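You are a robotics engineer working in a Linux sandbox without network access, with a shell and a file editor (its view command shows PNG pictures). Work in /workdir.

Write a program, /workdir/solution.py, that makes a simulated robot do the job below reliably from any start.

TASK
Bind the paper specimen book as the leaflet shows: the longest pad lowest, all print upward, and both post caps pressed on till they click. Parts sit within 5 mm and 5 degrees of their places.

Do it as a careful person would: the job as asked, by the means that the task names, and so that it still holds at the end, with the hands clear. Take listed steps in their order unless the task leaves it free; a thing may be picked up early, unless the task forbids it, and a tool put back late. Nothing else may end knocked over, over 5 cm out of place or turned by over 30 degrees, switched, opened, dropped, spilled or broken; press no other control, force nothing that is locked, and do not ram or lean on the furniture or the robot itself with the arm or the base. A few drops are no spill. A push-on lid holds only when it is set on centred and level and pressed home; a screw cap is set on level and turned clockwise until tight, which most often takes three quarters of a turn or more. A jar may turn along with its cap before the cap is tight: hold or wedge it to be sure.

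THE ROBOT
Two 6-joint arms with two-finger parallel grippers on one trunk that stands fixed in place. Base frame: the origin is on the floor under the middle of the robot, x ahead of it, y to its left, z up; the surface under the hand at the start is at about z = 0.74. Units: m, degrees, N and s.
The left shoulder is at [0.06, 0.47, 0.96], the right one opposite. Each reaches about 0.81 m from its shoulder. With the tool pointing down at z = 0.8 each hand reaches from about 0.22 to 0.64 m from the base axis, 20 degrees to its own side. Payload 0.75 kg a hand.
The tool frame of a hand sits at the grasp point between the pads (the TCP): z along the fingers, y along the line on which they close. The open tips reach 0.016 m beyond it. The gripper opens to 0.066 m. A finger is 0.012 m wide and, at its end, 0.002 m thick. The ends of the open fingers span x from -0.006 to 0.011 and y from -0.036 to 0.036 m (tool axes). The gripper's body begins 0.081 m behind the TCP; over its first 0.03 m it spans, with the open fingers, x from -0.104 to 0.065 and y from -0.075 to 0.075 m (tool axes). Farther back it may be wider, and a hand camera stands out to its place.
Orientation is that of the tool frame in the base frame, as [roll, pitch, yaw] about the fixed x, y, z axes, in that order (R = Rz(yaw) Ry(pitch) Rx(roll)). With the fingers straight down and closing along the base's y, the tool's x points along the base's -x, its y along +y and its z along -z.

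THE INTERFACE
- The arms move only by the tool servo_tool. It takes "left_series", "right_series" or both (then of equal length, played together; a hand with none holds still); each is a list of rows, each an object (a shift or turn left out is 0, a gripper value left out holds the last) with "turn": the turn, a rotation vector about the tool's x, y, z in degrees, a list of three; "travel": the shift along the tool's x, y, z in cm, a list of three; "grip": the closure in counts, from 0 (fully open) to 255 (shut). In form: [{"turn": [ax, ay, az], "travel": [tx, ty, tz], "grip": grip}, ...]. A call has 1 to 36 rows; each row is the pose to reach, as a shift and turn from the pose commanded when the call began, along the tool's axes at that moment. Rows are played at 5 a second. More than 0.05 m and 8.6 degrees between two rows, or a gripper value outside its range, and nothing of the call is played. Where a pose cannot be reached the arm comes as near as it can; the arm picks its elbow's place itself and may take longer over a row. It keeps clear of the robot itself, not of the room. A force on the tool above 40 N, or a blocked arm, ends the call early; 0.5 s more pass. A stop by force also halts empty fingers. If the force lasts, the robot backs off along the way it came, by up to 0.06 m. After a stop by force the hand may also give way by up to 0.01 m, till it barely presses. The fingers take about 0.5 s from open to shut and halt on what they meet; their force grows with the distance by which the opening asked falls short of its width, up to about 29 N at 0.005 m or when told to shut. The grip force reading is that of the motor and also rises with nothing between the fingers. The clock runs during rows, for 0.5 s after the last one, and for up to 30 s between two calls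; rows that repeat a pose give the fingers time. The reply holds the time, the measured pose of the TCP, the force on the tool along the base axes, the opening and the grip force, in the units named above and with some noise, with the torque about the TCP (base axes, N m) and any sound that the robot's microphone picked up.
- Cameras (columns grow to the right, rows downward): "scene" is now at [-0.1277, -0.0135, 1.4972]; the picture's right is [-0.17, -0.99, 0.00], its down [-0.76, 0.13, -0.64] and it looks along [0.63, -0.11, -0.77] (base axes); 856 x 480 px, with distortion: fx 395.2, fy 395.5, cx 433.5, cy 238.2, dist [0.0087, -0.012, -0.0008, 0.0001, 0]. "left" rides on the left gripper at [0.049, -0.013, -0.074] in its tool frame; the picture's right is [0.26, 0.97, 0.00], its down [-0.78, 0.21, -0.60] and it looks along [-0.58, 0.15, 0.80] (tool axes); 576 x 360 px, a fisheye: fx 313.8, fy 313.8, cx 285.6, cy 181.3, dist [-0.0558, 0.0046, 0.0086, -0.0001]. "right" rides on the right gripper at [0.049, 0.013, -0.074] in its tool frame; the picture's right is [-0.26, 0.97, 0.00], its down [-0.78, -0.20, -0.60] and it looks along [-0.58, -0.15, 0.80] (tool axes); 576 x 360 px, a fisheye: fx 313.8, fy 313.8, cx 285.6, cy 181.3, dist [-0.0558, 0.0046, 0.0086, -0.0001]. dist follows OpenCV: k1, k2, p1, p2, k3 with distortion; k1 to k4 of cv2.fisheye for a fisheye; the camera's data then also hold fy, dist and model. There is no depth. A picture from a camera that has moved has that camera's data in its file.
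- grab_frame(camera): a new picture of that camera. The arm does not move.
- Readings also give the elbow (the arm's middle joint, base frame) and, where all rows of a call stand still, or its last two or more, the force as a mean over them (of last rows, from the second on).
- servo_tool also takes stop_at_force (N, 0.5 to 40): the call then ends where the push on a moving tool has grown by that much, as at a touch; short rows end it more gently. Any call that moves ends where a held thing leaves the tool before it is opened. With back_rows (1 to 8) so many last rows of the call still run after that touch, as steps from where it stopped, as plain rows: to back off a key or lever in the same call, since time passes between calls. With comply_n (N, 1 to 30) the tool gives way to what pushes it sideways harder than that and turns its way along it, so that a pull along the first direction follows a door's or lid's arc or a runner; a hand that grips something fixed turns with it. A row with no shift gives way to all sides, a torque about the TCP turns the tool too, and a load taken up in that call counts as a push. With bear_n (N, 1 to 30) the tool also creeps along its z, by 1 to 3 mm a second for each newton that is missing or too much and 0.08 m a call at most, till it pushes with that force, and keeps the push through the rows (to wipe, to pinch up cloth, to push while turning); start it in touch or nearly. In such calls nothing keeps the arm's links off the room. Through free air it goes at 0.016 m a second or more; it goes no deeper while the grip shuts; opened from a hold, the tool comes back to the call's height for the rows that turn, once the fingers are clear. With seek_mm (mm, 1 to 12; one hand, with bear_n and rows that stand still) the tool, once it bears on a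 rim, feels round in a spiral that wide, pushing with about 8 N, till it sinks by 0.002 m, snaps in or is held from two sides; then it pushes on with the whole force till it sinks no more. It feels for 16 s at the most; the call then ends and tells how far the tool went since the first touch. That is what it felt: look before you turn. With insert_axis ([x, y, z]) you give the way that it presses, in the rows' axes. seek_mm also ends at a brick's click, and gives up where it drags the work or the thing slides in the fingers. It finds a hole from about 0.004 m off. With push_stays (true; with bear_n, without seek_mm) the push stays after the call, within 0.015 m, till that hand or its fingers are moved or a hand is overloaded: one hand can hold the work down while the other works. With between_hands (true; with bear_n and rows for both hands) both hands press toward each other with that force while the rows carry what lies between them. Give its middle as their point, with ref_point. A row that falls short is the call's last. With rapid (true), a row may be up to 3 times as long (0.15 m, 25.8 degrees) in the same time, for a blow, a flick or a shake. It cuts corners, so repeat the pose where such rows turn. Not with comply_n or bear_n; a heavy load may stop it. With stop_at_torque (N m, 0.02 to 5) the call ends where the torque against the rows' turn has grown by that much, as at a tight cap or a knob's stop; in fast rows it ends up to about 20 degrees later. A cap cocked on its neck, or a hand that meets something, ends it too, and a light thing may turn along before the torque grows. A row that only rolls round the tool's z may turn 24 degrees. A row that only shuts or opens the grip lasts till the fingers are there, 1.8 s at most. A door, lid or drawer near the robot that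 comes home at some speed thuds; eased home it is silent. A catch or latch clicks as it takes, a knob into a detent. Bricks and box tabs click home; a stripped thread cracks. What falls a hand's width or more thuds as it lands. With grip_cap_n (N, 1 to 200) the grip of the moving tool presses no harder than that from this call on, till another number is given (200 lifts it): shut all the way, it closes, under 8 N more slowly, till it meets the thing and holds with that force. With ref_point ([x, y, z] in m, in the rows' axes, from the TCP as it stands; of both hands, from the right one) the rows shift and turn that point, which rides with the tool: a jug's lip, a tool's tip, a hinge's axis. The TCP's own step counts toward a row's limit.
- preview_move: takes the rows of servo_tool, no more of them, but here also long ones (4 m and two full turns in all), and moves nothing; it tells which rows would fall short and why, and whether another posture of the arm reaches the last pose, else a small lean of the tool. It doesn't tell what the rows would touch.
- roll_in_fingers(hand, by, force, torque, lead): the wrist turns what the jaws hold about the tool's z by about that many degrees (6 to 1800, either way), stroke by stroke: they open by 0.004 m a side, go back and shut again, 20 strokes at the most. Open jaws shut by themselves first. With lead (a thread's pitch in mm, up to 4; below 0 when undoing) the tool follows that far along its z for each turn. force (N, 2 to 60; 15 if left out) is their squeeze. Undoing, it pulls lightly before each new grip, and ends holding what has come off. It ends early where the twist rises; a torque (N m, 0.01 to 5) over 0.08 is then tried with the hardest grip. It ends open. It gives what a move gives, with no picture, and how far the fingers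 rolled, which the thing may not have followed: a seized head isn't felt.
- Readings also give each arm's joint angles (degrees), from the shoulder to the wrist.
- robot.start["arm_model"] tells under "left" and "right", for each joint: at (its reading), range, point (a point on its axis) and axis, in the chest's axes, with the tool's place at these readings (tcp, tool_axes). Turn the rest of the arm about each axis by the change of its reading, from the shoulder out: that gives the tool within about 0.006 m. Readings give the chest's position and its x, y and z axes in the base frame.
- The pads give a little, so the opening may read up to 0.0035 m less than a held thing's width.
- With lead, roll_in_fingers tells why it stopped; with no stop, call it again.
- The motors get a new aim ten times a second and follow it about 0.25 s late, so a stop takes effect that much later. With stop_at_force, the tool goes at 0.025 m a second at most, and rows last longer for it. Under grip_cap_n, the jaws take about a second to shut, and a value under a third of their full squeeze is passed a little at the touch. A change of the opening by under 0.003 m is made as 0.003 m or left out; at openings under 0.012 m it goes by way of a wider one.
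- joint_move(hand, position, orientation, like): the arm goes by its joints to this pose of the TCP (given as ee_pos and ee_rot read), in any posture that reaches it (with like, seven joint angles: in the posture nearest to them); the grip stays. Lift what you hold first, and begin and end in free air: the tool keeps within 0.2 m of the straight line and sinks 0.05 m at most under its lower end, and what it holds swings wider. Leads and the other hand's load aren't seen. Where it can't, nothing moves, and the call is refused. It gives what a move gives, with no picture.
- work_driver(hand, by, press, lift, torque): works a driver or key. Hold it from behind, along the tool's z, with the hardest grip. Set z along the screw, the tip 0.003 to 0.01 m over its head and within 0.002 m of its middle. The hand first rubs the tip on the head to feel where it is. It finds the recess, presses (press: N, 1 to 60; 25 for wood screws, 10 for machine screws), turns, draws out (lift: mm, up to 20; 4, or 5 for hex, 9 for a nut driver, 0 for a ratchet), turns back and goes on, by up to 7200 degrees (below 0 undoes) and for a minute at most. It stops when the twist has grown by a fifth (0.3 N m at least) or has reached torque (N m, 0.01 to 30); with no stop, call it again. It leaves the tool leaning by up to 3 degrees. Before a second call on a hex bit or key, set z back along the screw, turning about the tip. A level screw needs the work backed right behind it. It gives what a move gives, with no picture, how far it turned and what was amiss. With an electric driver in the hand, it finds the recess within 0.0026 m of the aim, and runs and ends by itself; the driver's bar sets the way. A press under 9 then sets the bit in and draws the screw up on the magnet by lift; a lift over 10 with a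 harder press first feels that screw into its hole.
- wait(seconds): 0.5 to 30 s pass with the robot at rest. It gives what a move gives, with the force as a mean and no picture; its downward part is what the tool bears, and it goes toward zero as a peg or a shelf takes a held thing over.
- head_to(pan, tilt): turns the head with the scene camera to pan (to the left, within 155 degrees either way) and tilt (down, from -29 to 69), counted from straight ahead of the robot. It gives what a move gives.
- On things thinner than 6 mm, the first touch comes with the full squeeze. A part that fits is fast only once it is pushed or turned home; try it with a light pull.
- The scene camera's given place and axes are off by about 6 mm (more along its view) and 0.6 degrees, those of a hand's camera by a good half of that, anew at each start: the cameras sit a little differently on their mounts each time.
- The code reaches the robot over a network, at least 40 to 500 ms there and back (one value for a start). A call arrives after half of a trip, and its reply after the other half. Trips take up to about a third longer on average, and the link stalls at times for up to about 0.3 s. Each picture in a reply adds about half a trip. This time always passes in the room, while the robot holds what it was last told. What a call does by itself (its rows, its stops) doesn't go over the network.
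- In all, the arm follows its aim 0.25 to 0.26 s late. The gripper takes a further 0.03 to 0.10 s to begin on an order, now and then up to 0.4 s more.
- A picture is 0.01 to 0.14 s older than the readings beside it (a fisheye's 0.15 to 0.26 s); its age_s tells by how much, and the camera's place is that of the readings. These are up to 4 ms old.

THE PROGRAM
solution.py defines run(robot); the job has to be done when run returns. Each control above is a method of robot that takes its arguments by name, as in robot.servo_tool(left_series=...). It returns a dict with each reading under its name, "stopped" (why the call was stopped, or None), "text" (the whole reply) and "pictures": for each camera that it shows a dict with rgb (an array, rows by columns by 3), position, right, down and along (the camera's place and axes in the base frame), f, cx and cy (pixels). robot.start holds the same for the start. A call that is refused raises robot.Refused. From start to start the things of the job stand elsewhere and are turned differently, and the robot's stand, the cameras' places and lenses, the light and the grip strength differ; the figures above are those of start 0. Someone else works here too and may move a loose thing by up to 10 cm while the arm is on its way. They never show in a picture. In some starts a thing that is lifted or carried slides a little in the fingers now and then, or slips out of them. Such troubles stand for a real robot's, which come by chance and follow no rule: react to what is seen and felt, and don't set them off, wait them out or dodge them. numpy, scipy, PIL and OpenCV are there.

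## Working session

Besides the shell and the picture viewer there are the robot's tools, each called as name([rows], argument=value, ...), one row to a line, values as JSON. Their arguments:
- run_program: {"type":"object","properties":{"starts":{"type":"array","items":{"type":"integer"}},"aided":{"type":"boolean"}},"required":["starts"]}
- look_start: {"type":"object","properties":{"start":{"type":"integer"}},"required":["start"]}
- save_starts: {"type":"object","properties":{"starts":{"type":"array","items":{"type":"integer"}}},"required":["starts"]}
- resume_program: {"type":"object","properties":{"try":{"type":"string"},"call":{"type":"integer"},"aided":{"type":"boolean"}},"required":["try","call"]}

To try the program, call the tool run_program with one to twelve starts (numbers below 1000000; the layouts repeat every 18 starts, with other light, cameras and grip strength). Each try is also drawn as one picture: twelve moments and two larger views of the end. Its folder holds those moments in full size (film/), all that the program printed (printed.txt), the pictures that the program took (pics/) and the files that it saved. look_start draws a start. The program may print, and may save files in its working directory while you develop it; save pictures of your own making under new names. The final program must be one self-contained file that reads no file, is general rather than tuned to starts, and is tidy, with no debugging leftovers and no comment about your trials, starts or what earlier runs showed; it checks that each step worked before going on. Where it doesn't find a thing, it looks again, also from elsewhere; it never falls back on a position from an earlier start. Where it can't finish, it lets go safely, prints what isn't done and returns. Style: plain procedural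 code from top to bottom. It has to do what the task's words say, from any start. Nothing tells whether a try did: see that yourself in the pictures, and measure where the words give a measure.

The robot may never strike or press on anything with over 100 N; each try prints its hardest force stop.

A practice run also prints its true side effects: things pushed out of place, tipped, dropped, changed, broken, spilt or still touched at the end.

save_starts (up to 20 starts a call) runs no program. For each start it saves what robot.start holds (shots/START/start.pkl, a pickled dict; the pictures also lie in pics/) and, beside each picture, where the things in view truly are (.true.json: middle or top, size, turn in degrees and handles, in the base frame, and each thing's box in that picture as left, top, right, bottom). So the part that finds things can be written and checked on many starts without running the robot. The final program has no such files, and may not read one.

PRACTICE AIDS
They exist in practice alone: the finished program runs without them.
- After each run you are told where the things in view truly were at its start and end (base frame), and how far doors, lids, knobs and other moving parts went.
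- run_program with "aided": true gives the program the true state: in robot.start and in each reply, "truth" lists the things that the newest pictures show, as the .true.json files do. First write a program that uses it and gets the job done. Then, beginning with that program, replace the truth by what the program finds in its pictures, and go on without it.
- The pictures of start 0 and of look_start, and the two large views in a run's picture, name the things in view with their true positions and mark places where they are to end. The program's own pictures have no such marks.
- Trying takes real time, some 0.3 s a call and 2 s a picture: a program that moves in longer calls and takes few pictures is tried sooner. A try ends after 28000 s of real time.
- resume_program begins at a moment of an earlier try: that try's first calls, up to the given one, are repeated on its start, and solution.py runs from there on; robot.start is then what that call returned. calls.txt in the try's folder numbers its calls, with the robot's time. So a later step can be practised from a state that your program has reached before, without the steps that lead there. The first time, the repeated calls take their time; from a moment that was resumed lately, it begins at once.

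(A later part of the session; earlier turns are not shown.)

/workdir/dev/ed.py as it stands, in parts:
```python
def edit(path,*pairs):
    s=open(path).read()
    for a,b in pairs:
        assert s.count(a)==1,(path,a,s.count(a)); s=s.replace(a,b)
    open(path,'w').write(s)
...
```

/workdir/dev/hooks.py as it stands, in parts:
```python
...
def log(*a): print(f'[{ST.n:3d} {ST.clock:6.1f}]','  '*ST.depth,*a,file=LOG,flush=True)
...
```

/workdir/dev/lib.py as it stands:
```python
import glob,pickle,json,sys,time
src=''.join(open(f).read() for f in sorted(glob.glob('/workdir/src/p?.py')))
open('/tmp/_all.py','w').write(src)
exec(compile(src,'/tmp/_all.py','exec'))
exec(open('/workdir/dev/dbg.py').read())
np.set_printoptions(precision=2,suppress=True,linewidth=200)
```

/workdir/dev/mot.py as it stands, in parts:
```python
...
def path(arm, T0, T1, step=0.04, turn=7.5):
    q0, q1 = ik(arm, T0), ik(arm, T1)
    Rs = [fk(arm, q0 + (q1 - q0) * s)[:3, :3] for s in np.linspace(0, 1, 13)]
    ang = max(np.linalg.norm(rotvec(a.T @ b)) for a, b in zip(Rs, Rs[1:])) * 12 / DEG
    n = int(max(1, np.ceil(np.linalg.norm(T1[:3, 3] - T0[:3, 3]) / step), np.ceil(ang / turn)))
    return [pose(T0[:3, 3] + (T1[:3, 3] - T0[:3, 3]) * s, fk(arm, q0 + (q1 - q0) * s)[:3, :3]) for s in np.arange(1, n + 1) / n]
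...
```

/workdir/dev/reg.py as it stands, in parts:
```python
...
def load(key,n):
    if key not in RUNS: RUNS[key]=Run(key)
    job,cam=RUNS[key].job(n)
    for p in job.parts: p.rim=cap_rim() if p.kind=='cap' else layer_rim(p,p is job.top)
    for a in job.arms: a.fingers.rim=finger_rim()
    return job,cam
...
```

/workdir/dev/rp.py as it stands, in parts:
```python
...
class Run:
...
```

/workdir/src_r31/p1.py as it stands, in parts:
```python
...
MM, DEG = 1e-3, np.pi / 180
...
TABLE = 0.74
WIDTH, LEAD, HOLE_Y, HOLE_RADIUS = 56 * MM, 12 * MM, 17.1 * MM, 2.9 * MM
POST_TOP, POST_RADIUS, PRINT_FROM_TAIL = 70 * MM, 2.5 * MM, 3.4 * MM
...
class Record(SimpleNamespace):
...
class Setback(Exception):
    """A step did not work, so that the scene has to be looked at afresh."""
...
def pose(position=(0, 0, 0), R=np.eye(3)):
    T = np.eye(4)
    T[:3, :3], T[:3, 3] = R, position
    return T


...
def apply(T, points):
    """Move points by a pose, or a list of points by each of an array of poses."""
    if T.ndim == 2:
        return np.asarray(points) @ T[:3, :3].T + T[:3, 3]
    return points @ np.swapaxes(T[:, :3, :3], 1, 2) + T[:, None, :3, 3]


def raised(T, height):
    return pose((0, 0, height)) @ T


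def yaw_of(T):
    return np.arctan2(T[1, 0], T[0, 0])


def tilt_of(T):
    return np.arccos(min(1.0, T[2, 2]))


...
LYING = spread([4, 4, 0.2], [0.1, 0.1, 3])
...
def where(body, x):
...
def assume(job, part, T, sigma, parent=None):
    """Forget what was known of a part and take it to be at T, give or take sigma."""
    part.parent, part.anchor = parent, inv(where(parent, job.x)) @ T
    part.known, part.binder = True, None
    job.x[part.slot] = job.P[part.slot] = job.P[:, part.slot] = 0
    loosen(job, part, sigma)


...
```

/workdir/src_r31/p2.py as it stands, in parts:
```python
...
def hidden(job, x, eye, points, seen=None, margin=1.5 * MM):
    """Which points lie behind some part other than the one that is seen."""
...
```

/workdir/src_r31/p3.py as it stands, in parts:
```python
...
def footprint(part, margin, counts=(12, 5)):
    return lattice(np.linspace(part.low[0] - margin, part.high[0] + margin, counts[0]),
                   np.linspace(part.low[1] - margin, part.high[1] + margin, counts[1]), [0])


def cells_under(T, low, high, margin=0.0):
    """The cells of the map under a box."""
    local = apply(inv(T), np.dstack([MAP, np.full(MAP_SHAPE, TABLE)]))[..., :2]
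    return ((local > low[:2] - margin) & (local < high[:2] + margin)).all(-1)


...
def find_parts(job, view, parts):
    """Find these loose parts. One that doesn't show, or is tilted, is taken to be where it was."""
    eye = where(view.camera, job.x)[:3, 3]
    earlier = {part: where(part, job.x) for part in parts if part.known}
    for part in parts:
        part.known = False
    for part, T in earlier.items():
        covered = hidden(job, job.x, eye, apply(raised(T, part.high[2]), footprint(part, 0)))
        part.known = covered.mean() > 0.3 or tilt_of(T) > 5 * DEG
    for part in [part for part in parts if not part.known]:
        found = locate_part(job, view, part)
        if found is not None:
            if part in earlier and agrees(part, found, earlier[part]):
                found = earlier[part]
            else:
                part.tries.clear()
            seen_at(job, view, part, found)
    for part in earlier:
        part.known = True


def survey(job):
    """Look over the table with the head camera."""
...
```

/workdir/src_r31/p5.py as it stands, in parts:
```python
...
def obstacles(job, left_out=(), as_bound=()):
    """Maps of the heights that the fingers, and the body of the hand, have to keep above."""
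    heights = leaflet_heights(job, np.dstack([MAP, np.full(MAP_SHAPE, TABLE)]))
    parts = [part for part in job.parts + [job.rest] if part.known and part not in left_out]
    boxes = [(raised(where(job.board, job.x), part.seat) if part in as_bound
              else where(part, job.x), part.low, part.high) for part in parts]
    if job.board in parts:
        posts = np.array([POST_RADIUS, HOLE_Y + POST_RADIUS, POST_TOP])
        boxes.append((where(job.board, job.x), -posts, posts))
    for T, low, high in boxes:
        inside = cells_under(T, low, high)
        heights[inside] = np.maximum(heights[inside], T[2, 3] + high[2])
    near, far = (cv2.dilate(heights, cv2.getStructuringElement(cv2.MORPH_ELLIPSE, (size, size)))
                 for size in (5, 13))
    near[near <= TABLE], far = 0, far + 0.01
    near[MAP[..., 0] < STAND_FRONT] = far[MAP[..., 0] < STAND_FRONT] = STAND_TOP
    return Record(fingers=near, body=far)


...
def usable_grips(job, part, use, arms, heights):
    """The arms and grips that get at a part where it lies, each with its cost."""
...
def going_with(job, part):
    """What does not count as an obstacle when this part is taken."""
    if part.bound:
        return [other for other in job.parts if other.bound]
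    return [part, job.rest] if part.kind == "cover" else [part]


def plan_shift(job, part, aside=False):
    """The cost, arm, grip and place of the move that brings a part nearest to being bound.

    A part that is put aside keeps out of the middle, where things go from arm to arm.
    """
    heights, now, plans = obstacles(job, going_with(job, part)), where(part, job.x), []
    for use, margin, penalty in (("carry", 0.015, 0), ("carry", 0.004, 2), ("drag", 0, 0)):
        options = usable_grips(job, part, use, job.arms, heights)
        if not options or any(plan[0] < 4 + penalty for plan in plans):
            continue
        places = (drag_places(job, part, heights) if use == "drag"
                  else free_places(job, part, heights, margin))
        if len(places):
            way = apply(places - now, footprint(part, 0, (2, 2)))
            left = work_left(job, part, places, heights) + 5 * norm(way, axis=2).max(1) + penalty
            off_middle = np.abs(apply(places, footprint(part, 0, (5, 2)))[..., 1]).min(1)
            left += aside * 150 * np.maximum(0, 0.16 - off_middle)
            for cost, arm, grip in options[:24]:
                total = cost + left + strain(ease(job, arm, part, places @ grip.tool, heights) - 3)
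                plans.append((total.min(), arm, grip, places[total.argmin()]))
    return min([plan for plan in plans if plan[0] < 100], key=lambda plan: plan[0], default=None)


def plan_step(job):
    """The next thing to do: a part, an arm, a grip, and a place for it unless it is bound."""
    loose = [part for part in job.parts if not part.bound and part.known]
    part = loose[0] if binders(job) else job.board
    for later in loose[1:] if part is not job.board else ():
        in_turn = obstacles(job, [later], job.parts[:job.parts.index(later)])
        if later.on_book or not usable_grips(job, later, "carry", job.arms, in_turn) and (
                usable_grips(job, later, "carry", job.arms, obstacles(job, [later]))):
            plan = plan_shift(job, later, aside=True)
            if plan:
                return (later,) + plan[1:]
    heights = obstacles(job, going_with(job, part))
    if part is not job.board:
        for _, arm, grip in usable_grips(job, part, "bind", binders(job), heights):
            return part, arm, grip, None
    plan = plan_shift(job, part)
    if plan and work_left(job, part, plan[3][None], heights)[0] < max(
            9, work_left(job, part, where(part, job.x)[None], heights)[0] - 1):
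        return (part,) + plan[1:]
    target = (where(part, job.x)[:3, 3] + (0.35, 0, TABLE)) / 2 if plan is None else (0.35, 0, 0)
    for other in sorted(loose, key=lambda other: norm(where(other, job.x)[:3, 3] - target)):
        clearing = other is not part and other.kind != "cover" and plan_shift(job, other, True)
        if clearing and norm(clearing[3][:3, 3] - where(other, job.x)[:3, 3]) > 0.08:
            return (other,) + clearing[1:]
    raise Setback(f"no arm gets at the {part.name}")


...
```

```bash
cd /workdir; export OMP_NUM_THREADS=1 OPENBLAS_NUM_THREADS=1; cat > /tmp/t1.py <<'E'
exec(open('/workdir/dev/rp.py').read())
r=Run('32:201')
ns=[int(l[1:4]) for l in open(r.dir+'/log.txt') if 'PLAN' in l]
def pic(n):
    p=f'/workdir/runs/031_start201/pics/{n:03d}_scene.png'; d=json.load(open(p[:-3]+'json')); d['rgb']=cv2.imread(p)[...,::-1].copy(); return d
job,cam=r.job(290)
print([(p.name,np.round(where(p,job.x)[:3,3],4)) for p in job.parts[-2:]], np.round(where(job.board,job.x)[:3,3],4))
for n in (312,313,314):
    job.robot=Record(grab_frame=lambda camera:{'pictures':{'scene':pic(n)}},Refused=KeyError)
    survey(job)
    print(n,[(p.name,np.round(where(p,job.x)[:3,3],4)) for p in job.parts[-2:]], np.round(where(job.board,job.x)[:3,3],4), job.leaflet[:2,3], yaw_of(job.leaflet)/DEG)
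    try: s=plan_step(job); print(s[0].name,s[1].name,s[2].key)
    except Setback as e: print(e)
for n in (5,15,27,60,95,120,155,188,216,243,267,287,312):
    job,cam=r.job(20)
    job.robot=Record(grab_frame=lambda camera:{'pictures':{'scene':pic(n)}},Refused=KeyError)
    survey(job)
    print(n,[(p.name,np.round(where(p,job.x)[:3,3],4)) for p in job.parts[-2:]], job.leaflet[:2,3], yaw_of(job.leaflet)/DEG)
E
python /tmp/t1.py; grep found runs/032_start201/log.txt | cut -c1-330 | sed 's/.*first/first/'; sed -n 270,310p runs/032_start201/log.txt | cut -c1-200
```

```text
[('first cap', array([0.39, 0.19, 0.74])), ('second cap', array([0.55, 0.23, 0.74]))] [0.48 0.29 0.74]
312 [('first cap', array([0.39, 0.19, 0.74])), ('second cap', array([0.55, 0.23, 0.74]))] [0.48 0.29 0.74] [0.67 0.15] -5.178826882561146
first cap left ('bind', 0, 300, 0)
313 [('first cap', array([0.39, 0.19, 0.74])), ('second cap', array([0.55, 0.23, 0.74]))] [0.48 0.29 0.74] [0.67 0.15] -5.2234511698019945
first cap left ('bind', 0, 300, 0)
314 [('first cap', array([0.39, 0.19, 0.74])), ('second cap', array([0.55, 0.23, 0.74]))] [0.48 0.29 0.74] [0.67 0.16] -5.182944896706253
first cap left ('bind', 0, 300, 0)
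5 [('first cap', array([0.38, 0.19, 0.74])), ('second cap', array([0.55, 0.23, 0.74]))] [0.67 0.16] -5.180259085114701
15 [('first cap', array([0.38, 0.19, 0.74])), ('second cap', array([0.55, 0.23, 0.74]))] [0.67 0.15] -5.231119823509342
27 [('first cap', array([0.38, 0.19, 0.74])), ('second cap', array([0.55, 0.23, 0.74]))] [0.67 0.16] -5.189181678047522
60 [('first cap', array([0.38, 0.19, 0.74])), ('second cap', array([0.55, 0.23, 0.74]))] [0.67 0.16] -5.28307900331808
95 [('first cap', array([0.38, 0.19, 0.74])), ('second cap', array([0.55, 0.23, 0.74]))] [0.67 0.15] -5.189499971199317
120 [('first cap', array([0.38, 0.19, 0.74])), ('second cap', array([0.55, 0.23, 0.74]))] [0.67 0.15] -5.231119823509342
155 [('first cap', array([0.38, 0.19, 0.74])), ('second cap', array([0.55, 0.23, 0.74]))] [0.67 0.16] -5.216486097920996
188 [('first cap', array([0.38, 0.19, 0.74])), ('second cap', array([0.55, 0.23, 0.74]))] [0.67 0.16] -5.161260366530282
216 [('first cap', array([0.38, 0.19, 0.74])), ('second cap', array([0.55, 0.23, 0.74]))] [0.67 0.16] -5.278850955606652
243 [('first cap', array([0.38, 0.19, 0.74])), ('second cap', array([0.55, 0.23, 0.74]))] [0.67 0.16] -5.452293671796418
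267 [('first cap', array([0.38, 0.19, 0.74])), ('second cap', array([0.55, 0.23, 0.74]))] [0.67 0.15] -5.206789487254015
287 [('first cap', array([0.38, 0.19, 0.74])), ('second cap', array([0.55, 0.23, 0.74]))] [0.67 0.16] -5.230202515944875
312 [('first cap', array([0.38, 0.19, 0.74])), ('second cap', array([0.55, 0.23, 0.74]))] [0.67 0.16] -5.162472477660259
first[-7.6 10.7  0. ] yaw13 secon[-10.   12.4   0. ] yaw-94
first[-5.1 -1.2  0. ] yaw13 secon[-7.8 -0.9  0. ] yaw-94
first[-5.3 -3.6  0. ] yaw13 secon[-7.7 -3.5  0. ] yaw-94
first[-4.9 -6.7  0. ] yaw13 secon[-7.5 -6.5  0. ] yaw-94
first[-4.  -5.9  0. ] yaw13 secon[-6.1 -5.8  0. ] yaw-94
first[-3.4 -5.   0. ] yaw13 secon[-5.5 -4.7  0. ] yaw-94
first[-3.5 -4.7  0. ] yaw13 secon[-5.6 -4.4  0. ] yaw-94
first[-2.7 -4.9  0. ] yaw13 secon[-4.6 -4.8  0. ] yaw-94
first[-2.5 -5.1  0. ] yaw13 secon[-4.4 -4.9  0. ] yaw-94
first[-3.4 -5.1  0. ] yaw13 secon[-5.4 -4.7  0. ] yaw-94
first[-3.5 -5.2  0. ] yaw13 secon[-5.5 -4.8  0. ] yaw-94
first[-3.7 -5.2  0. ] yaw13 secon[-5.8 -4.8  0. ] yaw-94
first[-3.6 -5.1  0. ] yaw13 secon[-5.6 -4.7  0. ] yaw-94
first[-3.7 -5.   0. ] yaw13 secon[-5.7 -4.5  0. ] yaw-94
[328  699.3]    found back[ 1.6 -3.4  0.3] yaw-1 secon[-5.5 -4.5  0. ] yaw-94
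[285  618.3]    set_opening left 0.066
[286  620.6]      opening 0.066 0.1
[288  622.5]    look finge:9/./././. *spine:9/9/9/9/. front:9/./9/./. white:8/9/9/./. orang:./6/8/./.  err[ 2.3 -1.9 -0.5] yaw0 ttilt0
[289  627.1]  survey
[290  627.1]    found back[-0.  -2.1  0.3] yaw-1 first[-3.7 -5.   0. ] yaw13 secon[-5.7 -4.5  0. ] yaw-94
[290  627.1]  plan_step
[290  627.1]    PLAN first cap left ('bind', 0, 300, 0) None
[290  627.1]  view_book left
[293  633.7]    look finge:9/./././. *front:9/./9/./. spine:9/9/9/9/. white:8/9/9/./. orang:./5/8/./.  err[ 2.8 -1.8 -0. ] yaw-0 ttilt0
[293  633.7]  take left first cap ('bind', 0, 300, 0)
[293  633.7]    reach_for left first cap ('bind', 0, 300, 0)
[295  637.9]      look finge:9/./././. *first:7/./././. spine:8/9/9/9/. front:9/./././. blue:-- green:--  err[ 0.2 -1.8 -0. ] yaw13 ttilt0
[297  640.4]      look finge:9/./././. *first:6/./././. pink:8/./6/./. green:-- blue:-- yello:9/./5/./.  err[ 0.5 -0.6 -0.1] yaw11 ttilt0
[298  643.6]    land left (0.392,0.188,0.7589,124) [0.01 0.   0.02] 0.0015 0.01
[301  649.2]      landed [-1.8  1.1 -3.1] rot [ 0.   1.1 -0.2] F [-5.7, 4.2, 8.7]
[303  652.9]    set_opening left 0
[304  654.9]      opening 0.0168 33.0
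[305  656.8]  fit_cap left
[307  661.2]    look *first:8/./././. *spine:9/8/9/9/.  err[ 1.9 -1.7  0.7] yaw-49 ttilt0  err[ 2.3 -2.1 -0.3] yaw0 ttilt0
[307  661.2]         held [-1.   0.1 -4.  -0.1 -0.9 -0.3] in book [ 11.5 -18.4  90.3  -0.1  -0.3  -0.3]
[307  661.2]    come_down left (0.465,0.288,0.8302,90)
[309  664.5]    look *first:7/./././. spine:9/9/./9/.  err[ 1.8 -1.8  1.3] yaw-49 ttilt0
[309  664.5]         held [-1.1  0.1 -4.  -0.1 -1.  -0.3] in book [  1.7 -15.5  75.    0.5  -0.2   0.1]
[309  664.5]    land left (0.465,0.288,0.8302,90) [0.01 0.   0.02] 0.0004 0.0045
[318  681.6]      landed [-1.2  0.1 -4. ] rot [ 0.6  0.4 -0.2] F [-2.9, 0.5, -0.6]
[319  681.6]    look *first:7/./././. spine:9/9/./9/.  err[ 2.4 -2.   1.4] yaw-49 ttilt1
[319  681.6]         held [-1.2  0.1 -4.  -0.1 -0.9 -0.3] in book [ -0.4 -18.1  66.1  -0.5   0.4   0.1]
[320  683.7]      . 5 (0.464,0.294,0.8104,91) F [-3.8, 1.9, 2.7] op 0.0168 push22
[321  685.3]      . 5 (0.463,0.294,0.8099,91) F [4.0, -1.1, 13.7] op 0.0168 push22
[322  687.0]    TEXT heard: snap
[322  687.0]      . 5 (0.463,0.294,0.8089,91) F [3.0, -1.2, 19.4] op 0.0168 push22
[323  688.2]      . 3 (0.463,0.294,0.8088,91) F [-2.3, 1.5, 7.9] op 0.0168 push22
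[323  688.2]    set_opening left 0.03
[324  690.9]      opening 0.0299 0.1
[325  693.0]    set_opening left 0.066
[326  695.3]      opening 0.066 0.0
[327  699.3]  survey
[328  699.3]    found back[ 1.6 -3.4  0.3] yaw-1 secon[-5.5 -4.5  0. ] yaw-94
[328  699.3]  plan_step
[328  699.3]    PLAN second cap left ('bind', 0, 0, 0) None
[328  699.3]  view_book left
```

```bash
cd /workdir; export OMP_NUM_THREADS=1 OPENBLAS_NUM_THREADS=1; cat > /tmp/t1.py <<'E'
exec(open('/workdir/dev/rp.py').read())
r=Run('32:201')
def pic(n):
    p=f'/workdir/runs/031_start201/pics/{n:03d}_scene.png'; d=json.load(open(p[:-3]+'json')); d['rgb']=cv2.imread(p)[...,::-1].copy(); return d
for swap in (0,1):
  for dx in (0,.003,.006,.009,-.006):
    job,cam=r.job(290)
    job.robot=Record(grab_frame=lambda camera:{'pictures':{'scene':pic(312)}},Refused=KeyError)
    survey(job)
    a,b=job.parts[-2:]
    if swap:
        A,B=where(a,job.x),where(b,job.x); assume(job,a,B,LYING); assume(job,b,A,LYING)
    job.board.anchor=pose((dx,0,0))@job.board.anchor
    H=obstacles(job,[a])
    print(swap,dx,[(use,[(x[1].name[0],x[2].key[2:],round(x[0],1)) for x in usable_grips(job,a,use,job.arms,H)][:6]) for use in ('bind','carry')])
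    try: s=plan_step(job); print('   ',s[0].name,s[1].name,s[2].key)
    except Setback as e: print('   ',e)
E
python /tmp/t1.py
```

```text
0 0 [('bind', [('l', (300, 0), np.float64(0.5)), ('l', (330, 0), np.float64(0.5)), ('l', (270, 0), np.float64(0.5)), ('l', (0, 0), np.float64(0.5)), ('l', (240, 0), np.float64(0.5)), ('l', (30, 0), np.float64(0.5))]), ('carry', [('l', (300, 0), np.float64(0.5)), ('l', (330, 0), np.float64(0.5)), ('l', (270, 0), np.float64(0.5)), ('l', (0, 0), np.float64(0.5)), ('l', (240, 0), np.float64(0.5)), ('l', (30, 0), np.float64(0.5))])]
    first cap left ('bind', 0, 300, 0)
0 0.003 [('bind', [('l', (300, 0), np.float64(0.5)), ('l', (330, 0), np.float64(0.5)), ('l', (270, 0), np.float64(0.5)), ('l', (0, 0), np.float64(0.5)), ('l', (240, 0), np.float64(0.5)), ('l', (30, 0), np.float64(0.5))]), ('carry', [('l', (300, 0), np.float64(0.5)), ('l', (330, 0), np.float64(0.5)), ('l', (270, 0), np.float64(0.5)), ('l', (0, 0), np.float64(0.5)), ('l', (240, 0), np.float64(0.5)), ('l', (30, 0), np.float64(0.5))])]
    first cap left ('bind', 0, 300, 0)
0 0.006 [('bind', [('l', (300, 0), np.float64(0.5)), ('l', (330, 0), np.float64(0.5)), ('l', (270, 0), np.float64(0.5)), ('l', (0, 0), np.float64(0.5)), ('l', (240, 0), np.float64(0.5)), ('l', (30, 0), np.float64(0.5))]), ('carry', [('l', (300, 0), np.float64(0.5)), ('l', (330, 0), np.float64(0.5)), ('l', (270, 0), np.float64(0.5)), ('l', (0, 0), np.float64(0.5)), ('l', (240, 0), np.float64(0.5)), ('l', (30, 0), np.float64(0.5))])]
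    first cap left ('bind', 0, 300, 0)
0 0.009 [('bind', [('l', (300, 0), np.float64(0.5)), ('l', (330, 0), np.float64(0.5)), ('l', (270, 0), np.float64(0.5)), ('l', (0, 0), np.float64(0.5)), ('l', (240, 0), np.float64(0.5)), ('l', (30, 0), np.float64(0.5))]), ('carry', [('l', (300, 0), np.float64(0.5)), ('l', (330, 0), np.float64(0.5)), ('l', (270, 0), np.float64(0.5)), ('l', (0, 0), np.float64(0.5)), ('l', (240, 0), np.float64(0.5)), ('l', (30, 0), np.float64(0.5))])]
    first cap left ('bind', 0, 300, 0)
0 -0.006 [('bind', [('l', (300, 0), np.float64(0.5)), ('l', (330, 0), np.float64(0.5)), ('l', (270, 0), np.float64(0.5)), ('l', (0, 0), np.float64(0.5)), ('l', (240, 0), np.float64(0.5)), ('l', (30, 0), np.float64(0.5))]), ('carry', [('l', (300, 0), np.float64(0.5)), ('l', (330, 0), np.float64(0.5)), ('l', (270, 0), np.float64(0.5)), ('l', (0, 0), np.float64(0.5)), ('l', (240, 0), np.float64(0.5)), ('l', (30, 0), np.float64(0.5))])]
    first cap left ('bind', 0, 300, 0)
1 0 [('bind', [('l', (0, 0), np.float64(0.6)), ('l', (180, 0), np.float64(1.0))]), ('carry', [('l', (0, 0), np.float64(0.6)), ('l', (180, 0), np.float64(1.0)), ('l', (210, 18), np.float64(2.6))])]
    first cap left ('bind', 0, 0, 0)
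1 0.003 [('bind', [('l', (0, 0), np.float64(0.6)), ('l', (180, 0), np.float64(1.0))]), ('carry', [('l', (0, 0), np.float64(0.6)), ('l', (180, 0), np.float64(1.0)), ('l', (210, 18), np.float64(2.6))])]
    first cap left ('bind', 0, 0, 0)
1 0.006 [('bind', [('l', (0, 0), np.float64(0.6)), ('l', (180, 0), np.float64(1.0))]), ('carry', [('l', (0, 0), np.float64(0.6)), ('l', (180, 0), np.float64(1.0))])]
    first cap left ('bind', 0, 0, 0)
1 0.009 [('bind', [('l', (0, 0), np.float64(0.6))]), ('carry', [('l', (0, 0), np.float64(0.6))])]
    first cap left ('bind', 0, 0, 0)
1 -0.006 [('bind', [('l', (30, 0), np.float64(0.6)), ('l', (0, 0), np.float64(0.6)), ('l', (330, 0), np.float64(0.6)), ('l', (180, 0), np.float64(1.0))]), ('carry', [('l', (30, 0), np.float64(0.6)), ('l', (0, 0), np.float64(0.6)), ('l', (330, 0), np.float64(0.6)), ('l', (180, 0), np.float64(1.0)), ('l', (210, 18), np.float64(2.6)), ('l', (240, 35), np.float64(2.9))])]
    first cap left ('bind', 0, 30, 0)
```

```bash
cd /workdir; cat dev/mont.py; ls runs/031_start201/pics | grep png | tail -45 | head -28 | tr '\n' ' '
```

```text
import sys,cv2,numpy as np
# usage: mont.py out cols scale files...
out,cols,sc=sys.argv[1],int(sys.argv[2]),float(sys.argv[3])
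ims=[]
for f in sys.argv[4:]:
    im=cv2.imread(f); im=cv2.resize(im,None,fx=sc,fy=sc,interpolation=cv2.INTER_CUBIC if sc>1 else cv2.INTER_AREA)
    cv2.putText(im,f.split('/')[-1],(4,14),0,0.5,(0,255,255),1); ims.append(im)
H=max(i.shape[0] for i in ims);W=max(i.shape[1] for i in ims)
ims=[cv2.copyMakeBorder(i,0,H-i.shape[0],0,W-i.shape[1],0) for i in ims]
while len(ims)%cols: ims.append(np.zeros_like(ims[0]))
cv2.imwrite(out,np.vstack([np.hstack(ims[i:i+cols]) for i in range(0,len(ims),cols)]))
216_scene.png 220_left.png 222_left.png 230_left.png 232_left.png 236_left.png 241_left.png 243_scene.png 246_left.png 248_left.png 256_left.png 258_left.png 261_left.png 265_left.png 267_scene.png 270_right.png 272_right.png 287_scene.png 291_left.png 293_left.png 300_left.png 303_left.png 306_left.png 310_left.png 312_scene.png 313_scene.png 314_scene.png 315_scene.png 
```

```bash
cd /workdir; export OMP_NUM_THREADS=1 OPENBLAS_NUM_THREADS=1; cat > /tmp/t1.py <<'E'
exec(open('/workdir/dev/rp.py').read())
r=Run('32:201')
def pic(n):
    p=f'/workdir/runs/031_start201/pics/{n:03d}_scene.png'; d=json.load(open(p[:-3]+'json')); d['rgb']=cv2.imread(p)[...,::-1].copy(); return d
np.set_printoptions(precision=4)
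job,cam=r.job(min(r.snap))
job.robot=Record(grab_frame=lambda camera:{'pictures':{'scene':pic(5)}},Refused=KeyError)
survey(job)
print([(p.name,np.round(where(p,job.x)[:2,3],4)) for p in job.parts[-2:]])
for swap in (0,1):
  for n,m in zip((27,60,95,120,155,188,216,243,267,287,312),(20,48,72,92,120,147,172,218,248,266,290)):
    job,cam=r.job(m)
    a,b=job.parts[-2:]
    if swap:
        i=job.parts.index(a); a.name,b.name,a.side,b.side=b.name,a.name,b.side,a.side; job.parts[-2:]=[b,a]; a,b=b,a
    job.robot=Record(grab_frame=lambda camera:{'pictures':{'scene':pic(n)}},Refused=KeyError)
    survey(job)
    T=where(job.board,job.x)
    print(swap,n,[(np.round(where(p,job.x)[:2,3],4),len(usable_grips(job,p,'carry',job.arms,obstacles(job,[p],job.parts[:job.parts.index(p)]))),len(usable_grips(job,p,'carry',job.arms,obstacles(job,[p])))) for p in (a,b)],T[:2,3],round(yaw_of(T)/DEG,1))
E
python /tmp/t1.py; python dev/mont.py /tmp/m.png 2 1 runs/031_start201/pics/{303,306,310}_left.png runs/031_start201/pics/312_scene.png
```

```text
[('first cap', array([0.5466, 0.2442])), ('second cap', array([0.3811, 0.2055]))]
0 27 [(array([0.3837, 0.1894]), 50, 58), (array([0.5483, 0.2285]), 3, 17)] [0.4845 0.2957] -90.0
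0 60 [(array([0.3841, 0.1863]), 49, 58), (array([0.5485, 0.2255]), 3, 18)] [0.4843 0.2944] -90.0
0 95 [(array([0.385 , 0.1871]), 49, 53), (array([0.5499, 0.2262]), 3, 7)] [0.4847 0.2934] -89.9
0 120 [(array([0.3856, 0.188 ]), 49, 53), (array([0.5505, 0.2273]), 3, 8)] [0.4851 0.2943] -89.8
0 155 [(array([0.3855, 0.1883]), 49, 53), (array([0.5504, 0.2276]), 3, 4)] [0.4847 0.2942] -89.4
0 188 [(array([0.3863, 0.1881]), 50, 52), (array([0.5514, 0.2272]), 3, 6)] [0.4839 0.2945] -89.3
0 216 [(array([0.3865, 0.1879]), 50, 47), (array([0.5516, 0.2271]), 3, 4)] [0.4837 0.295 ] -90.3
0 243 [(array([0.3855, 0.1878]), 49, 49), (array([0.5505, 0.2272]), 4, 5)] [0.4821 0.2956] -90.5
0 267 [(array([0.3853, 0.1878]), 49, 49), (array([0.5502, 0.2272]), 4, 4)] [0.4818 0.2947] -90.0
0 287 [(array([0.3854, 0.1879]), 49, 49), (array([0.5504, 0.2273]), 4, 4)] [0.4818 0.2948] -89.9
0 312 [(array([0.3853, 0.188 ]), 49, 49), (array([0.5503, 0.2275]), 3, 3)] [0.4821 0.2948] -90.1
1 27 [(array([0.5483, 0.2285]), 3, 17), (array([0.3837, 0.1894]), 50, 58)] [0.4845 0.2957] -90.0
1 60 [(array([0.5485, 0.2255]), 3, 18), (array([0.3841, 0.1863]), 49, 58)] [0.4843 0.2944] -90.0
1 95 [(array([0.5499, 0.2262]), 3, 7), (array([0.385 , 0.1871]), 49, 53)] [0.4847 0.2934] -89.9
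1 120 [(array([0.5505, 0.2273]), 3, 8), (array([0.3856, 0.188 ]), 49, 53)] [0.4851 0.2943] -89.8
1 155 [(array([0.5504, 0.2276]), 3, 4), (array([0.3855, 0.1883]), 49, 53)] [0.4847 0.2942] -89.4
1 188 [(array([0.384 , 0.1896]), 51, 55), (array([0.5511, 0.229 ]), 3, 6)] [0.4839 0.2945] -89.3
1 216 [(array([0.3833, 0.1894]), 0, 0), (array([0.3865, 0.1879]), 50, 0)] [0.4837 0.295 ] -90.3
1 243 [(array([0.3824, 0.1899]), 0, 0), (array([0.3855, 0.1878]), 49, 0)] [0.4821 0.2956] -90.5
1 267 [(array([0.5502, 0.2272]), 4, 4), (array([0.3853, 0.1878]), 49, 49)] [0.4818 0.2947] -90.0
1 287 [(array([0.5504, 0.2273]), 4, 4), (array([0.3854, 0.1879]), 49, 49)] [0.4818 0.2948] -89.9
1 312 [(array([0.5503, 0.2275]), 3, 3), (array([0.3853, 0.188 ]), 49, 49)] [0.4821 0.2948] -90.1
```

View /tmp/m.png

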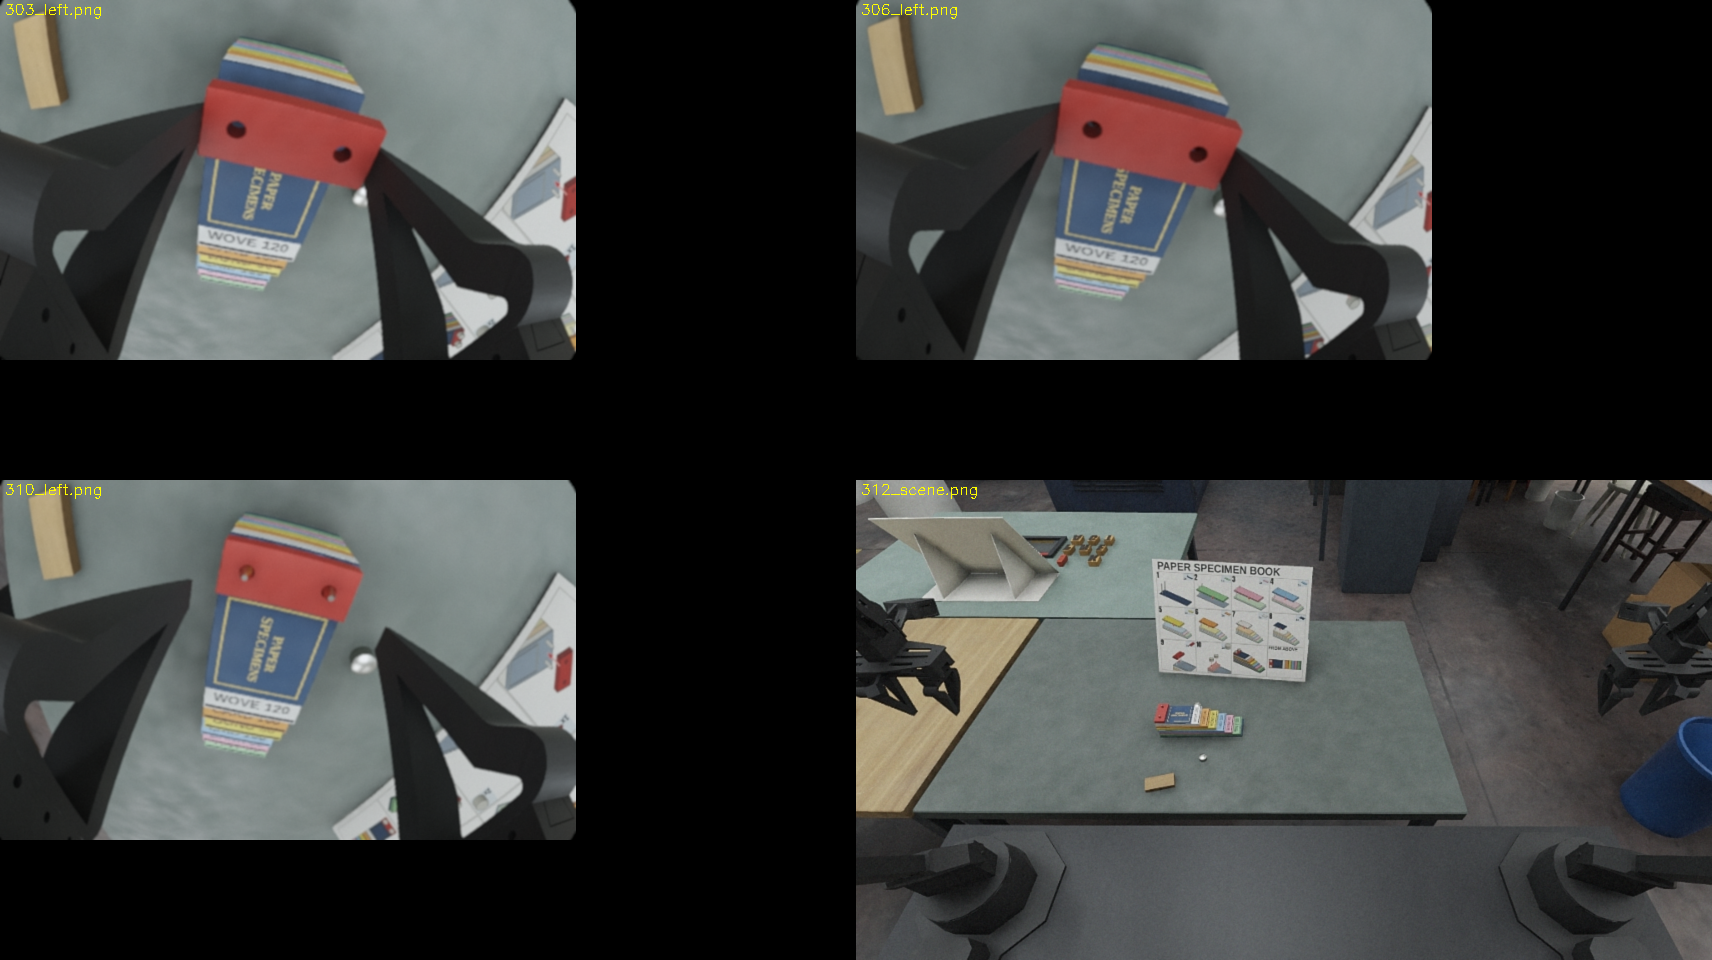

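```bash
cd /workdir; export OMP_NUM_THREADS=1 OPENBLAS_NUM_THREADS=1; cat dev/ed.py; python - <<'E'
import sys; sys.path.insert(0,'dev')
from ed import edit
edit('src/p3.py',
('''    """Find these loose parts. One that doesn't show, or is tilted, is taken to be where it was."""
    eye = where(view.camera, job.x)[:3, 3]
    earlier = {part: where(part, job.x) for part in parts if part.known}
    for part in parts:
        part.known = False
    for part, T in earlier.items():
        covered = hidden(job, job.x, eye, apply(raised(T, part.high[2]), footprint(part, 0)))
        part.known = covered.mean() > 0.3 or tilt_of(T) > 5 * DEG
    for part in [part for part in parts if not part.known]:
''','''    """Find these loose parts. One that doesn't show, or is tilted, is taken to be where it was.

    The caps look alike, so that each keeps its place while the other is looked for.
    """
    eye, sought = where(view.camera, job.x)[:3, 3], list(parts)
    earlier = {part: where(part, job.x) for part in parts if part.known}
    for part in earlier:
        part.known = part.kind == "cap"
    for part, T in earlier.items():
        covered = hidden(job, job.x, eye, apply(raised(T, part.high[2]), footprint(part, 0)), part)
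        if covered.mean() > 0.3 or tilt_of(T) > 5 * DEG:
            part.known = True
            sought.remove(part)
    for part in sought:
'''))
edit('src/p5.py',
('''    """Maps of the heights that the fingers, and the body of the hand, have to keep above."""
''','''    """Maps of the heights that the fingers, and the body of the hand, have to keep above.

    Parts that are taken as bound get a margin, for the book may yet slide.
    """
'''),
('''    boxes = [(raised(where(job.board, job.x), part.seat) if part in as_bound
              else where(part, job.x), part.low, part.high) for part in parts]
    if job.board in parts:
        posts = np.array([POST_RADIUS, HOLE_Y + POST_RADIUS, POST_TOP])
        boxes.append((where(job.board, job.x), -posts, posts))
    for T, low, high in boxes:
        inside = cells_under(T, low, high)
''','''    boxes = [(raised(where(job.board, job.x), part.seat), part.low, part.high, 0.008)
             if part in as_bound else (where(part, job.x), part.low, part.high, 0)
             for part in parts]
    if job.board in parts:
        posts = np.array([POST_RADIUS, HOLE_Y + POST_RADIUS, POST_TOP])
        boxes.append((where(job.board, job.x), -posts, posts, 0))
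    for T, low, high, margin in boxes:
        inside = cells_under(T, low, high, margin)
'''),
('''    raise Setback(f"no arm gets at the {part.name}")
''','''    part.known = False
    raise Setback(f"no arm gets at the {part.name}, which will be looked for again")
'''))
E
python /tmp/t1.py
```

```text
def edit(path,*pairs):
    s=open(path).read()
    for a,b in pairs:
        assert s.count(a)==1,(path,a,s.count(a)); s=s.replace(a,b)
    open(path,'w').write(s)
def between(path,a,b,new):
    s=open(path).read(); i=s.index(a); j=s.index(b,i) if b else len(s); open(path,'w').write(s[:i]+new+s[j:])
[('first cap', array([0.5466, 0.2442])), ('second cap', array([0.3811, 0.2055]))]
0 27 [(array([0.3837, 0.1894]), 48, 58), (array([0.5483, 0.2285]), 1, 17)] [0.4845 0.2957] -90.0
0 60 [(array([0.3841, 0.1863]), 47, 58), (array([0.5485, 0.2255]), 1, 18)] [0.4843 0.2944] -90.0
0 95 [(array([0.385 , 0.1871]), 47, 53), (array([0.5499, 0.2262]), 1, 7)] [0.4847 0.2934] -89.9
0 120 [(array([0.3856, 0.188 ]), 47, 53), (array([0.5505, 0.2273]), 1, 8)] [0.4851 0.2943] -89.8
0 155 [(array([0.3855, 0.1883]), 47, 53), (array([0.5504, 0.2276]), 1, 4)] [0.4847 0.2942] -89.4
0 188 [(array([0.3863, 0.1881]), 48, 52), (array([0.5514, 0.2272]), 1, 6)] [0.4839 0.2945] -89.3
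0 216 [(array([0.3865, 0.1879]), 48, 47), (array([0.5516, 0.2271]), 1, 4)] [0.4837 0.295 ] -90.3
0 243 [(array([0.3855, 0.1878]), 47, 49), (array([0.5505, 0.2272]), 1, 5)] [0.4821 0.2956] -90.5
0 267 [(array([0.3853, 0.1878]), 47, 49), (array([0.5502, 0.2272]), 1, 4)] [0.4818 0.2947] -90.0
0 287 [(array([0.3854, 0.1879]), 47, 49), (array([0.5504, 0.2273]), 1, 4)] [0.4818 0.2948] -89.9
0 312 [(array([0.3853, 0.188 ]), 47, 49), (array([0.5503, 0.2275]), 1, 3)] [0.4821 0.2948] -90.1
1 27 [(array([0.5483, 0.2285]), 1, 17), (array([0.3837, 0.1894]), 47, 58)] [0.4845 0.2957] -90.0
1 60 [(array([0.5485, 0.2255]), 1, 18), (array([0.3841, 0.1863]), 46, 58)] [0.4843 0.2944] -90.0
1 95 [(array([0.5499, 0.2262]), 1, 7), (array([0.385 , 0.1871]), 46, 53)] [0.4847 0.2934] -89.9
1 120 [(array([0.5505, 0.2273]), 1, 8), (array([0.3856, 0.188 ]), 46, 53)] [0.4851 0.2943] -89.8
1 155 [(array([0.5504, 0.2276]), 1, 4), (array([0.3855, 0.1883]), 46, 53)] [0.4847 0.2942] -89.4
1 188 [(array([0.5514, 0.2272]), 1, 6), (array([0.3863, 0.1881]), 45, 52)] [0.4839 0.2945] -89.3
1 216 [(array([0.5516, 0.2271]), 1, 4), (array([0.3865, 0.1879]), 46, 47)] [0.4837 0.295 ] -90.3
1 243 [(array([0.5505, 0.2272]), 1, 5), (array([0.3855, 0.1878]), 43, 49)] [0.4821 0.2956] -90.5
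1 267 [(array([0.5502, 0.2272]), 1, 4), (array([0.3853, 0.1878]), 43, 49)] [0.4818 0.2947] -90.0
1 287 [(array([0.5504, 0.2273]), 1, 4), (array([0.3854, 0.1879]), 43, 49)] [0.4818 0.2948] -89.9
1 312 [(array([0.5503, 0.2275]), 1, 3), (array([0.3853, 0.188 ]), 46, 49)] [0.4821 0.2948] -90.1
```

```bash
cd /workdir; export OMP_NUM_THREADS=1 OPENBLAS_NUM_THREADS=1; cat > dev/fuzzcap.py <<'E'
exec(open('/workdir/dev/rp.py').read())
import multiprocessing as mp, traceback
RUNS=[f'23:{s}' for s in range(100,112)]+[f'25:{s}' for s in range(112,117)]
def one(seed):
    rng=np.random.default_rng(seed); key=RUNS[seed%len(RUNS)]; r=Run(key)
    n=[int(l[1:4]) for l in open(r.dir+'/log.txt') if 'PLAN first cap' in l][0]; job,cam=r.job(n); survey(job); job.rng=np.random.default_rng(seed)
    seen=job.table.copy()
    for p in job.parts: seen|=cells_under(where(p,job.x),p.low,p.high,.015)
    cap=job.parts[-2]; B=where(job.board,job.x); gap=rng.uniform(.001,.03)
    loc=(rng.uniform(-.02,.19),rng.choice([-1,1])*(.037+gap),0) if rng.random()<.8 else (-.021-gap,rng.uniform(-.03,.03),0)
    U=B@pose(loc); U[2,3]=TABLE; assume(job,cap,U,LYING); steps=[]
    tag=(seed,key,np.round(np.array(loc[:2])/MM).tolist(),round(gap/MM),np.round(U[:2,3],3).tolist())
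    for step in range(8):
        job.table=seen.copy()
        for p in job.parts+[job.rest]:
            if p.known: job.table&=~cells_under(where(p,job.x),p.low,p.high,.004)
        try: part,arm,grip,place=plan_step(job)
        except Setback as e: return tag,'STUCK',steps
        except Exception: return tag,'CRASH '+traceback.format_exc()[-400:],steps
        steps.append((part.name,arm.name,grip.use,grip.key[2:]))
        if grip.use=='bind': return tag,'ok',steps
        assume(job,part,place,LYING)
    return tag,'LOOP',steps
if __name__=='__main__':
    seeds=[int(a) for a in sys.argv[2:]] or range(int(sys.argv[1]))
    with mp.Pool(2) as P:
        R=[]
        for r in P.imap_unordered(one,seeds):
            R.append(r)
            if r[1]!='ok' or len(r[2])>2 or any('board' in s[0] for s in r[2]): print(r,flush=True)
    print(Counter(r[1][:5] for r in R))
E
time python dev/fuzzcap.py 102
```

```text
((3, '23:103', [148.0, 40.0], 3, [0.534, 0.093]), 'STUCK', [('second cap', 'right', 'carry', (90, 47))])
((9, '23:109', [107.0, 63.0], 26, [0.552, 0.109]), 'STUCK', [('second cap', 'left', 'carry', (180, -18))])
((11, '23:111', [106.0, 42.0], 5, [0.52, 0.197]), 'STUCK', [('second cap', 'left', 'carry', (30, 0))])
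((22, '23:105', [-1.0, -49.0], 12, [0.382, 0.26]), 'STUCK', [('second cap', 'left', 'carry', (150, -18))])
((29, '25:112', [89.0, 39.0], 2, [0.457, -0.217]), 'STUCK', [('second cap', 'right', 'carry', (180, 0))])
((32, '25:115', [59.0, -43.0], 6, [0.442, 0.132]), 'ok', [('first cap', 'left', 'carry', (270, -18)), ('green pad', 'right', 'drag', (90, -20)), ('green pad', 'left', 'bind', (0, 0))])
((36, '23:102', [168.0, 43.0], 6, [0.611, 0.122]), 'STUCK', [])
((39, '23:105', [9.0, -53.0], 16, [0.379, 0.25]), 'STUCK', [('second cap', 'left', 'carry', (150, -18))])
((47, '25:113', [78.0, -60.0], 23, [0.592, -0.204]), 'STUCK', [])
((50, '25:116', [-45.0, 3.0], 24, [0.454, -0.332]), 'STUCK', [])
((51, '23:100', [34.0, -65.0], 28, [0.371, 0.207]), 'STUCK', [('second cap', 'left', 'carry', (120, -18))])
((49, '25:115', [62.0, 49.0], 12, [0.533, 0.135]), 'ok', [('first cap', 'left', 'carry', (90, 0)), ('green pad', 'right', 'drag', (90, -20)), ('green pad', 'left', 'bind', (0, 0))])
((53, '23:102', [50.0, 38.0], 1, [0.594, 0.239]), 'STUCK', [])
((55, '23:104', [-46.0, -17.0], 25, [0.322, 0.234]), 'STUCK', [('second cap', 'right', 'carry', (300, -18))])
((58, '23:107', [-31.0, -15.0], 10, [0.608, 0.413]), 'STUCK', [('second cap', 'right', 'carry', (0, 47))])
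((64, '25:113', [-6.0, -65.0], 28, [0.609, -0.286]), 'STUCK', [])
((81, '25:113', [172.0, -51.0], 14, [0.571, -0.112]), 'STUCK', [])
((84, '25:116', [-43.0, 15.0], 22, [0.442, -0.331]), 'STUCK', [])
((83, '25:115', [112.0, -47.0], 10, [0.44, 0.079]), 'ok', [('first cap', 'left', 'carry', (270, 0)), ('green pad', 'right', 'drag', (90, -20)), ('green pad', 'left', 'bind', (0, 0))])
((90, '23:105', [89.0, -49.0], 12, [0.389, 0.17]), 'STUCK', [('second cap', 'left', 'carry', (90, -18))])
((88, '23:103', [125.0, 44.0], 7, [0.535, 0.117]), 'STUCK', [('second cap', 'right', 'carry', (0, 47))])
((100, '25:115', [41.0, -62.0], 25, [0.421, 0.15]), 'ok', [('first cap', 'left', 'carry', (150, 18)), ('green pad', 'right', 'drag', (90, -20)), ('green pad', 'left', 'bind', (0, 0))])
Counter({'ok': 84, 'STUCK': 18})
real	3m13.781s
user	5m42.934s
sys	0m26.891s
```

```bash
cd /workdir; export OMP_NUM_THREADS=1 OPENBLAS_NUM_THREADS=1; python - <<'E'
import sys; sys.path.insert(0,'dev')
from ed import edit
edit('src/p5.py',
('''def plan_shift(job, part, aside=False):
    """The cost, arm, grip and place of the move that brings a part nearest to being bound.

    A part that is put aside keeps out of the middle, where things go from arm to arm.
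    """
    heights, now, plans = obstacles(job, going_with(job, part)), where(part, job.x), []
    for use, margin, penalty in (("carry", 0.015, 0), ("carry", 0.004, 2), ("drag", 0, 0)):
        options = usable_grips(job, part, use, job.arms, heights)
        if not options or any(plan[0] < 4 + penalty for plan in plans):
            continue
''','''def plan_shift(job, part, aside=False, clear_of_part=None):
    """The cost, arm, grip and place of the move that brings a part nearest to being bound.

    A part that is put aside keeps out of the middle, where things go from arm to arm.
    """
    heights, now, plans = obstacles(job, going_with(job, part)), where(part, job.x), []
    if clear_of_part:
        room = cells_under(where(clear_of_part, job.x), clear_of_part.low, clear_of_part.high, 0.04)
    for use, margin, penalty in (("carry", 0.015, 0), ("carry", 0.004, 2), ("drag", 0, 0)):
        options = usable_grips(job, part, use, job.arms, heights)
        if not options or any(plan[0] < 4 + penalty for plan in plans):
            continue
'''))
E
git diff --no-index src_r31/p5.py src/p5.py | head -5; cp src_r31/p5.py /tmp/p5_old.py; cat dev/far.py; cat dev/fall.py
```

```text
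# dev test: push a part far out, as if someone had moved it; stop once it is back within reach
_ns=next_step; _std=still_to_do
def next_step(job):
    if all(a.calibrated for a in job.arms) and not hasattr(job,'did'):
        for a in job.arms: park(job,a)
        survey(job); rng=np.random.default_rng(); best=None
        kinds=rng.permutation(['bar','cap'])
        for kind in kinds:
            for p in [p for p in job.parts if p.kind==kind and p.known]:
                H=obstacles(job,going_with(job,p)); 
                places=lying(rng.uniform((0.5,-0.2,-np.pi),(0.72,0.2,np.pi),(60000,3)))
                places=places[(on_map(H.fingers,apply(places,footprint(p,.012,(12,4))))==0).all(1)]
                mid=apply(places,[(p.low+p.high)/2])[:,0]; r=np.min([norm((mid-a.shoulder)[:,:2],axis=1) for a in job.arms],0)
                places=places[(r>(0.712 if kind!='pad' else 0.72))&(r<0.745)]
                if not len(places): continue
                for cost,arm,grip in usable_grips(job,p,'carry',job.arms,H):
                    if grip.key[3]!=47: continue
                    e=ease(job,arm,p,places@grip.tool,H)
                    if e.max()>3.2: best=(p,arm,grip,places[e.argmax()]); break
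                if best: break
            if best: break
        job.n=0; job.did=best and best[0]; log('FAR',best and (best[0].name,xyy(best[3]))); print('FAR',best and (best[0].name,best[2].key,xyy(best[3])))
        if best:
            take(job,*[best[i] for i in (1,0,2)]); put_down(job,best[1],best[3]); best[0].tries.clear(); job.n=0
        return
    if getattr(job,'did',None):
        for a in job.arms: park(job,a)
        survey(job); p=job.did; job.n+=1
        r=min(norm((apply(where(p,job.x),(p.low+p.high)/2)-a.shoulder)[:2]) for a in job.arms); print('r',round(r,3))
        plan=plan_shift(job,p)
        if r<0.66 or job.n>4 or not plan: job.did=None; print('end',plan is not None); return
        _,arm,grip,place=plan; print(grip.key); log('PLAN',p.name,grip.key)
        if grip.use=='drag': return drag(job,arm,p,grip,place)
        take(job,arm,p,grip); put_down(job,arm,place); return
    _ns(job)
def still_to_do(job): return [] if getattr(job,'did',1) is None else _std(job)

# dev test: let parts go over the book, each once, and go on
_ep=enter_posts
PH=np.random.default_rng()
def enter_posts(job,arm):
    p=arm.held
    if getattr(p,'did',0) or p.kind=='cap' or PH.random()>(0.35 if p.kind=='pad' else 1): p.did=1; return _ep(job,arm)
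    p.did=1; phase='AABC'[PH.integers(4)]; aside=pose(np.r_[PH.uniform(-.012,.012,2),0]*(phase=='C'))
    travel(job,arm,aside@over_posts(job,arm,POST_TOP+.02,.012+.01*(phase=='C'))); look_at_both(job,arm,2,job.top)
    if phase=='B': come_down(job,arm,over_posts(job,arm,POST_TOP))
    set_opening(job,arm,0.058); arm.opening=0
    take_picture(job,arm.camera); T={t['name']:t for t in ST.truth}.get(TRUE_NAME[p.name])
    d=np.round((apply(inv(where(job.board,job.x)),T['centre'])-(p.low+p.high)/2-(0,0,p.seat))/MM) if T else None
    print('DROPPED',p.name,phase,d,T and T['tilt']); log('DROPPED',p.name,phase,d,T and T['tilt'])
    raise Setback('test drop')bash: git: command not found
```

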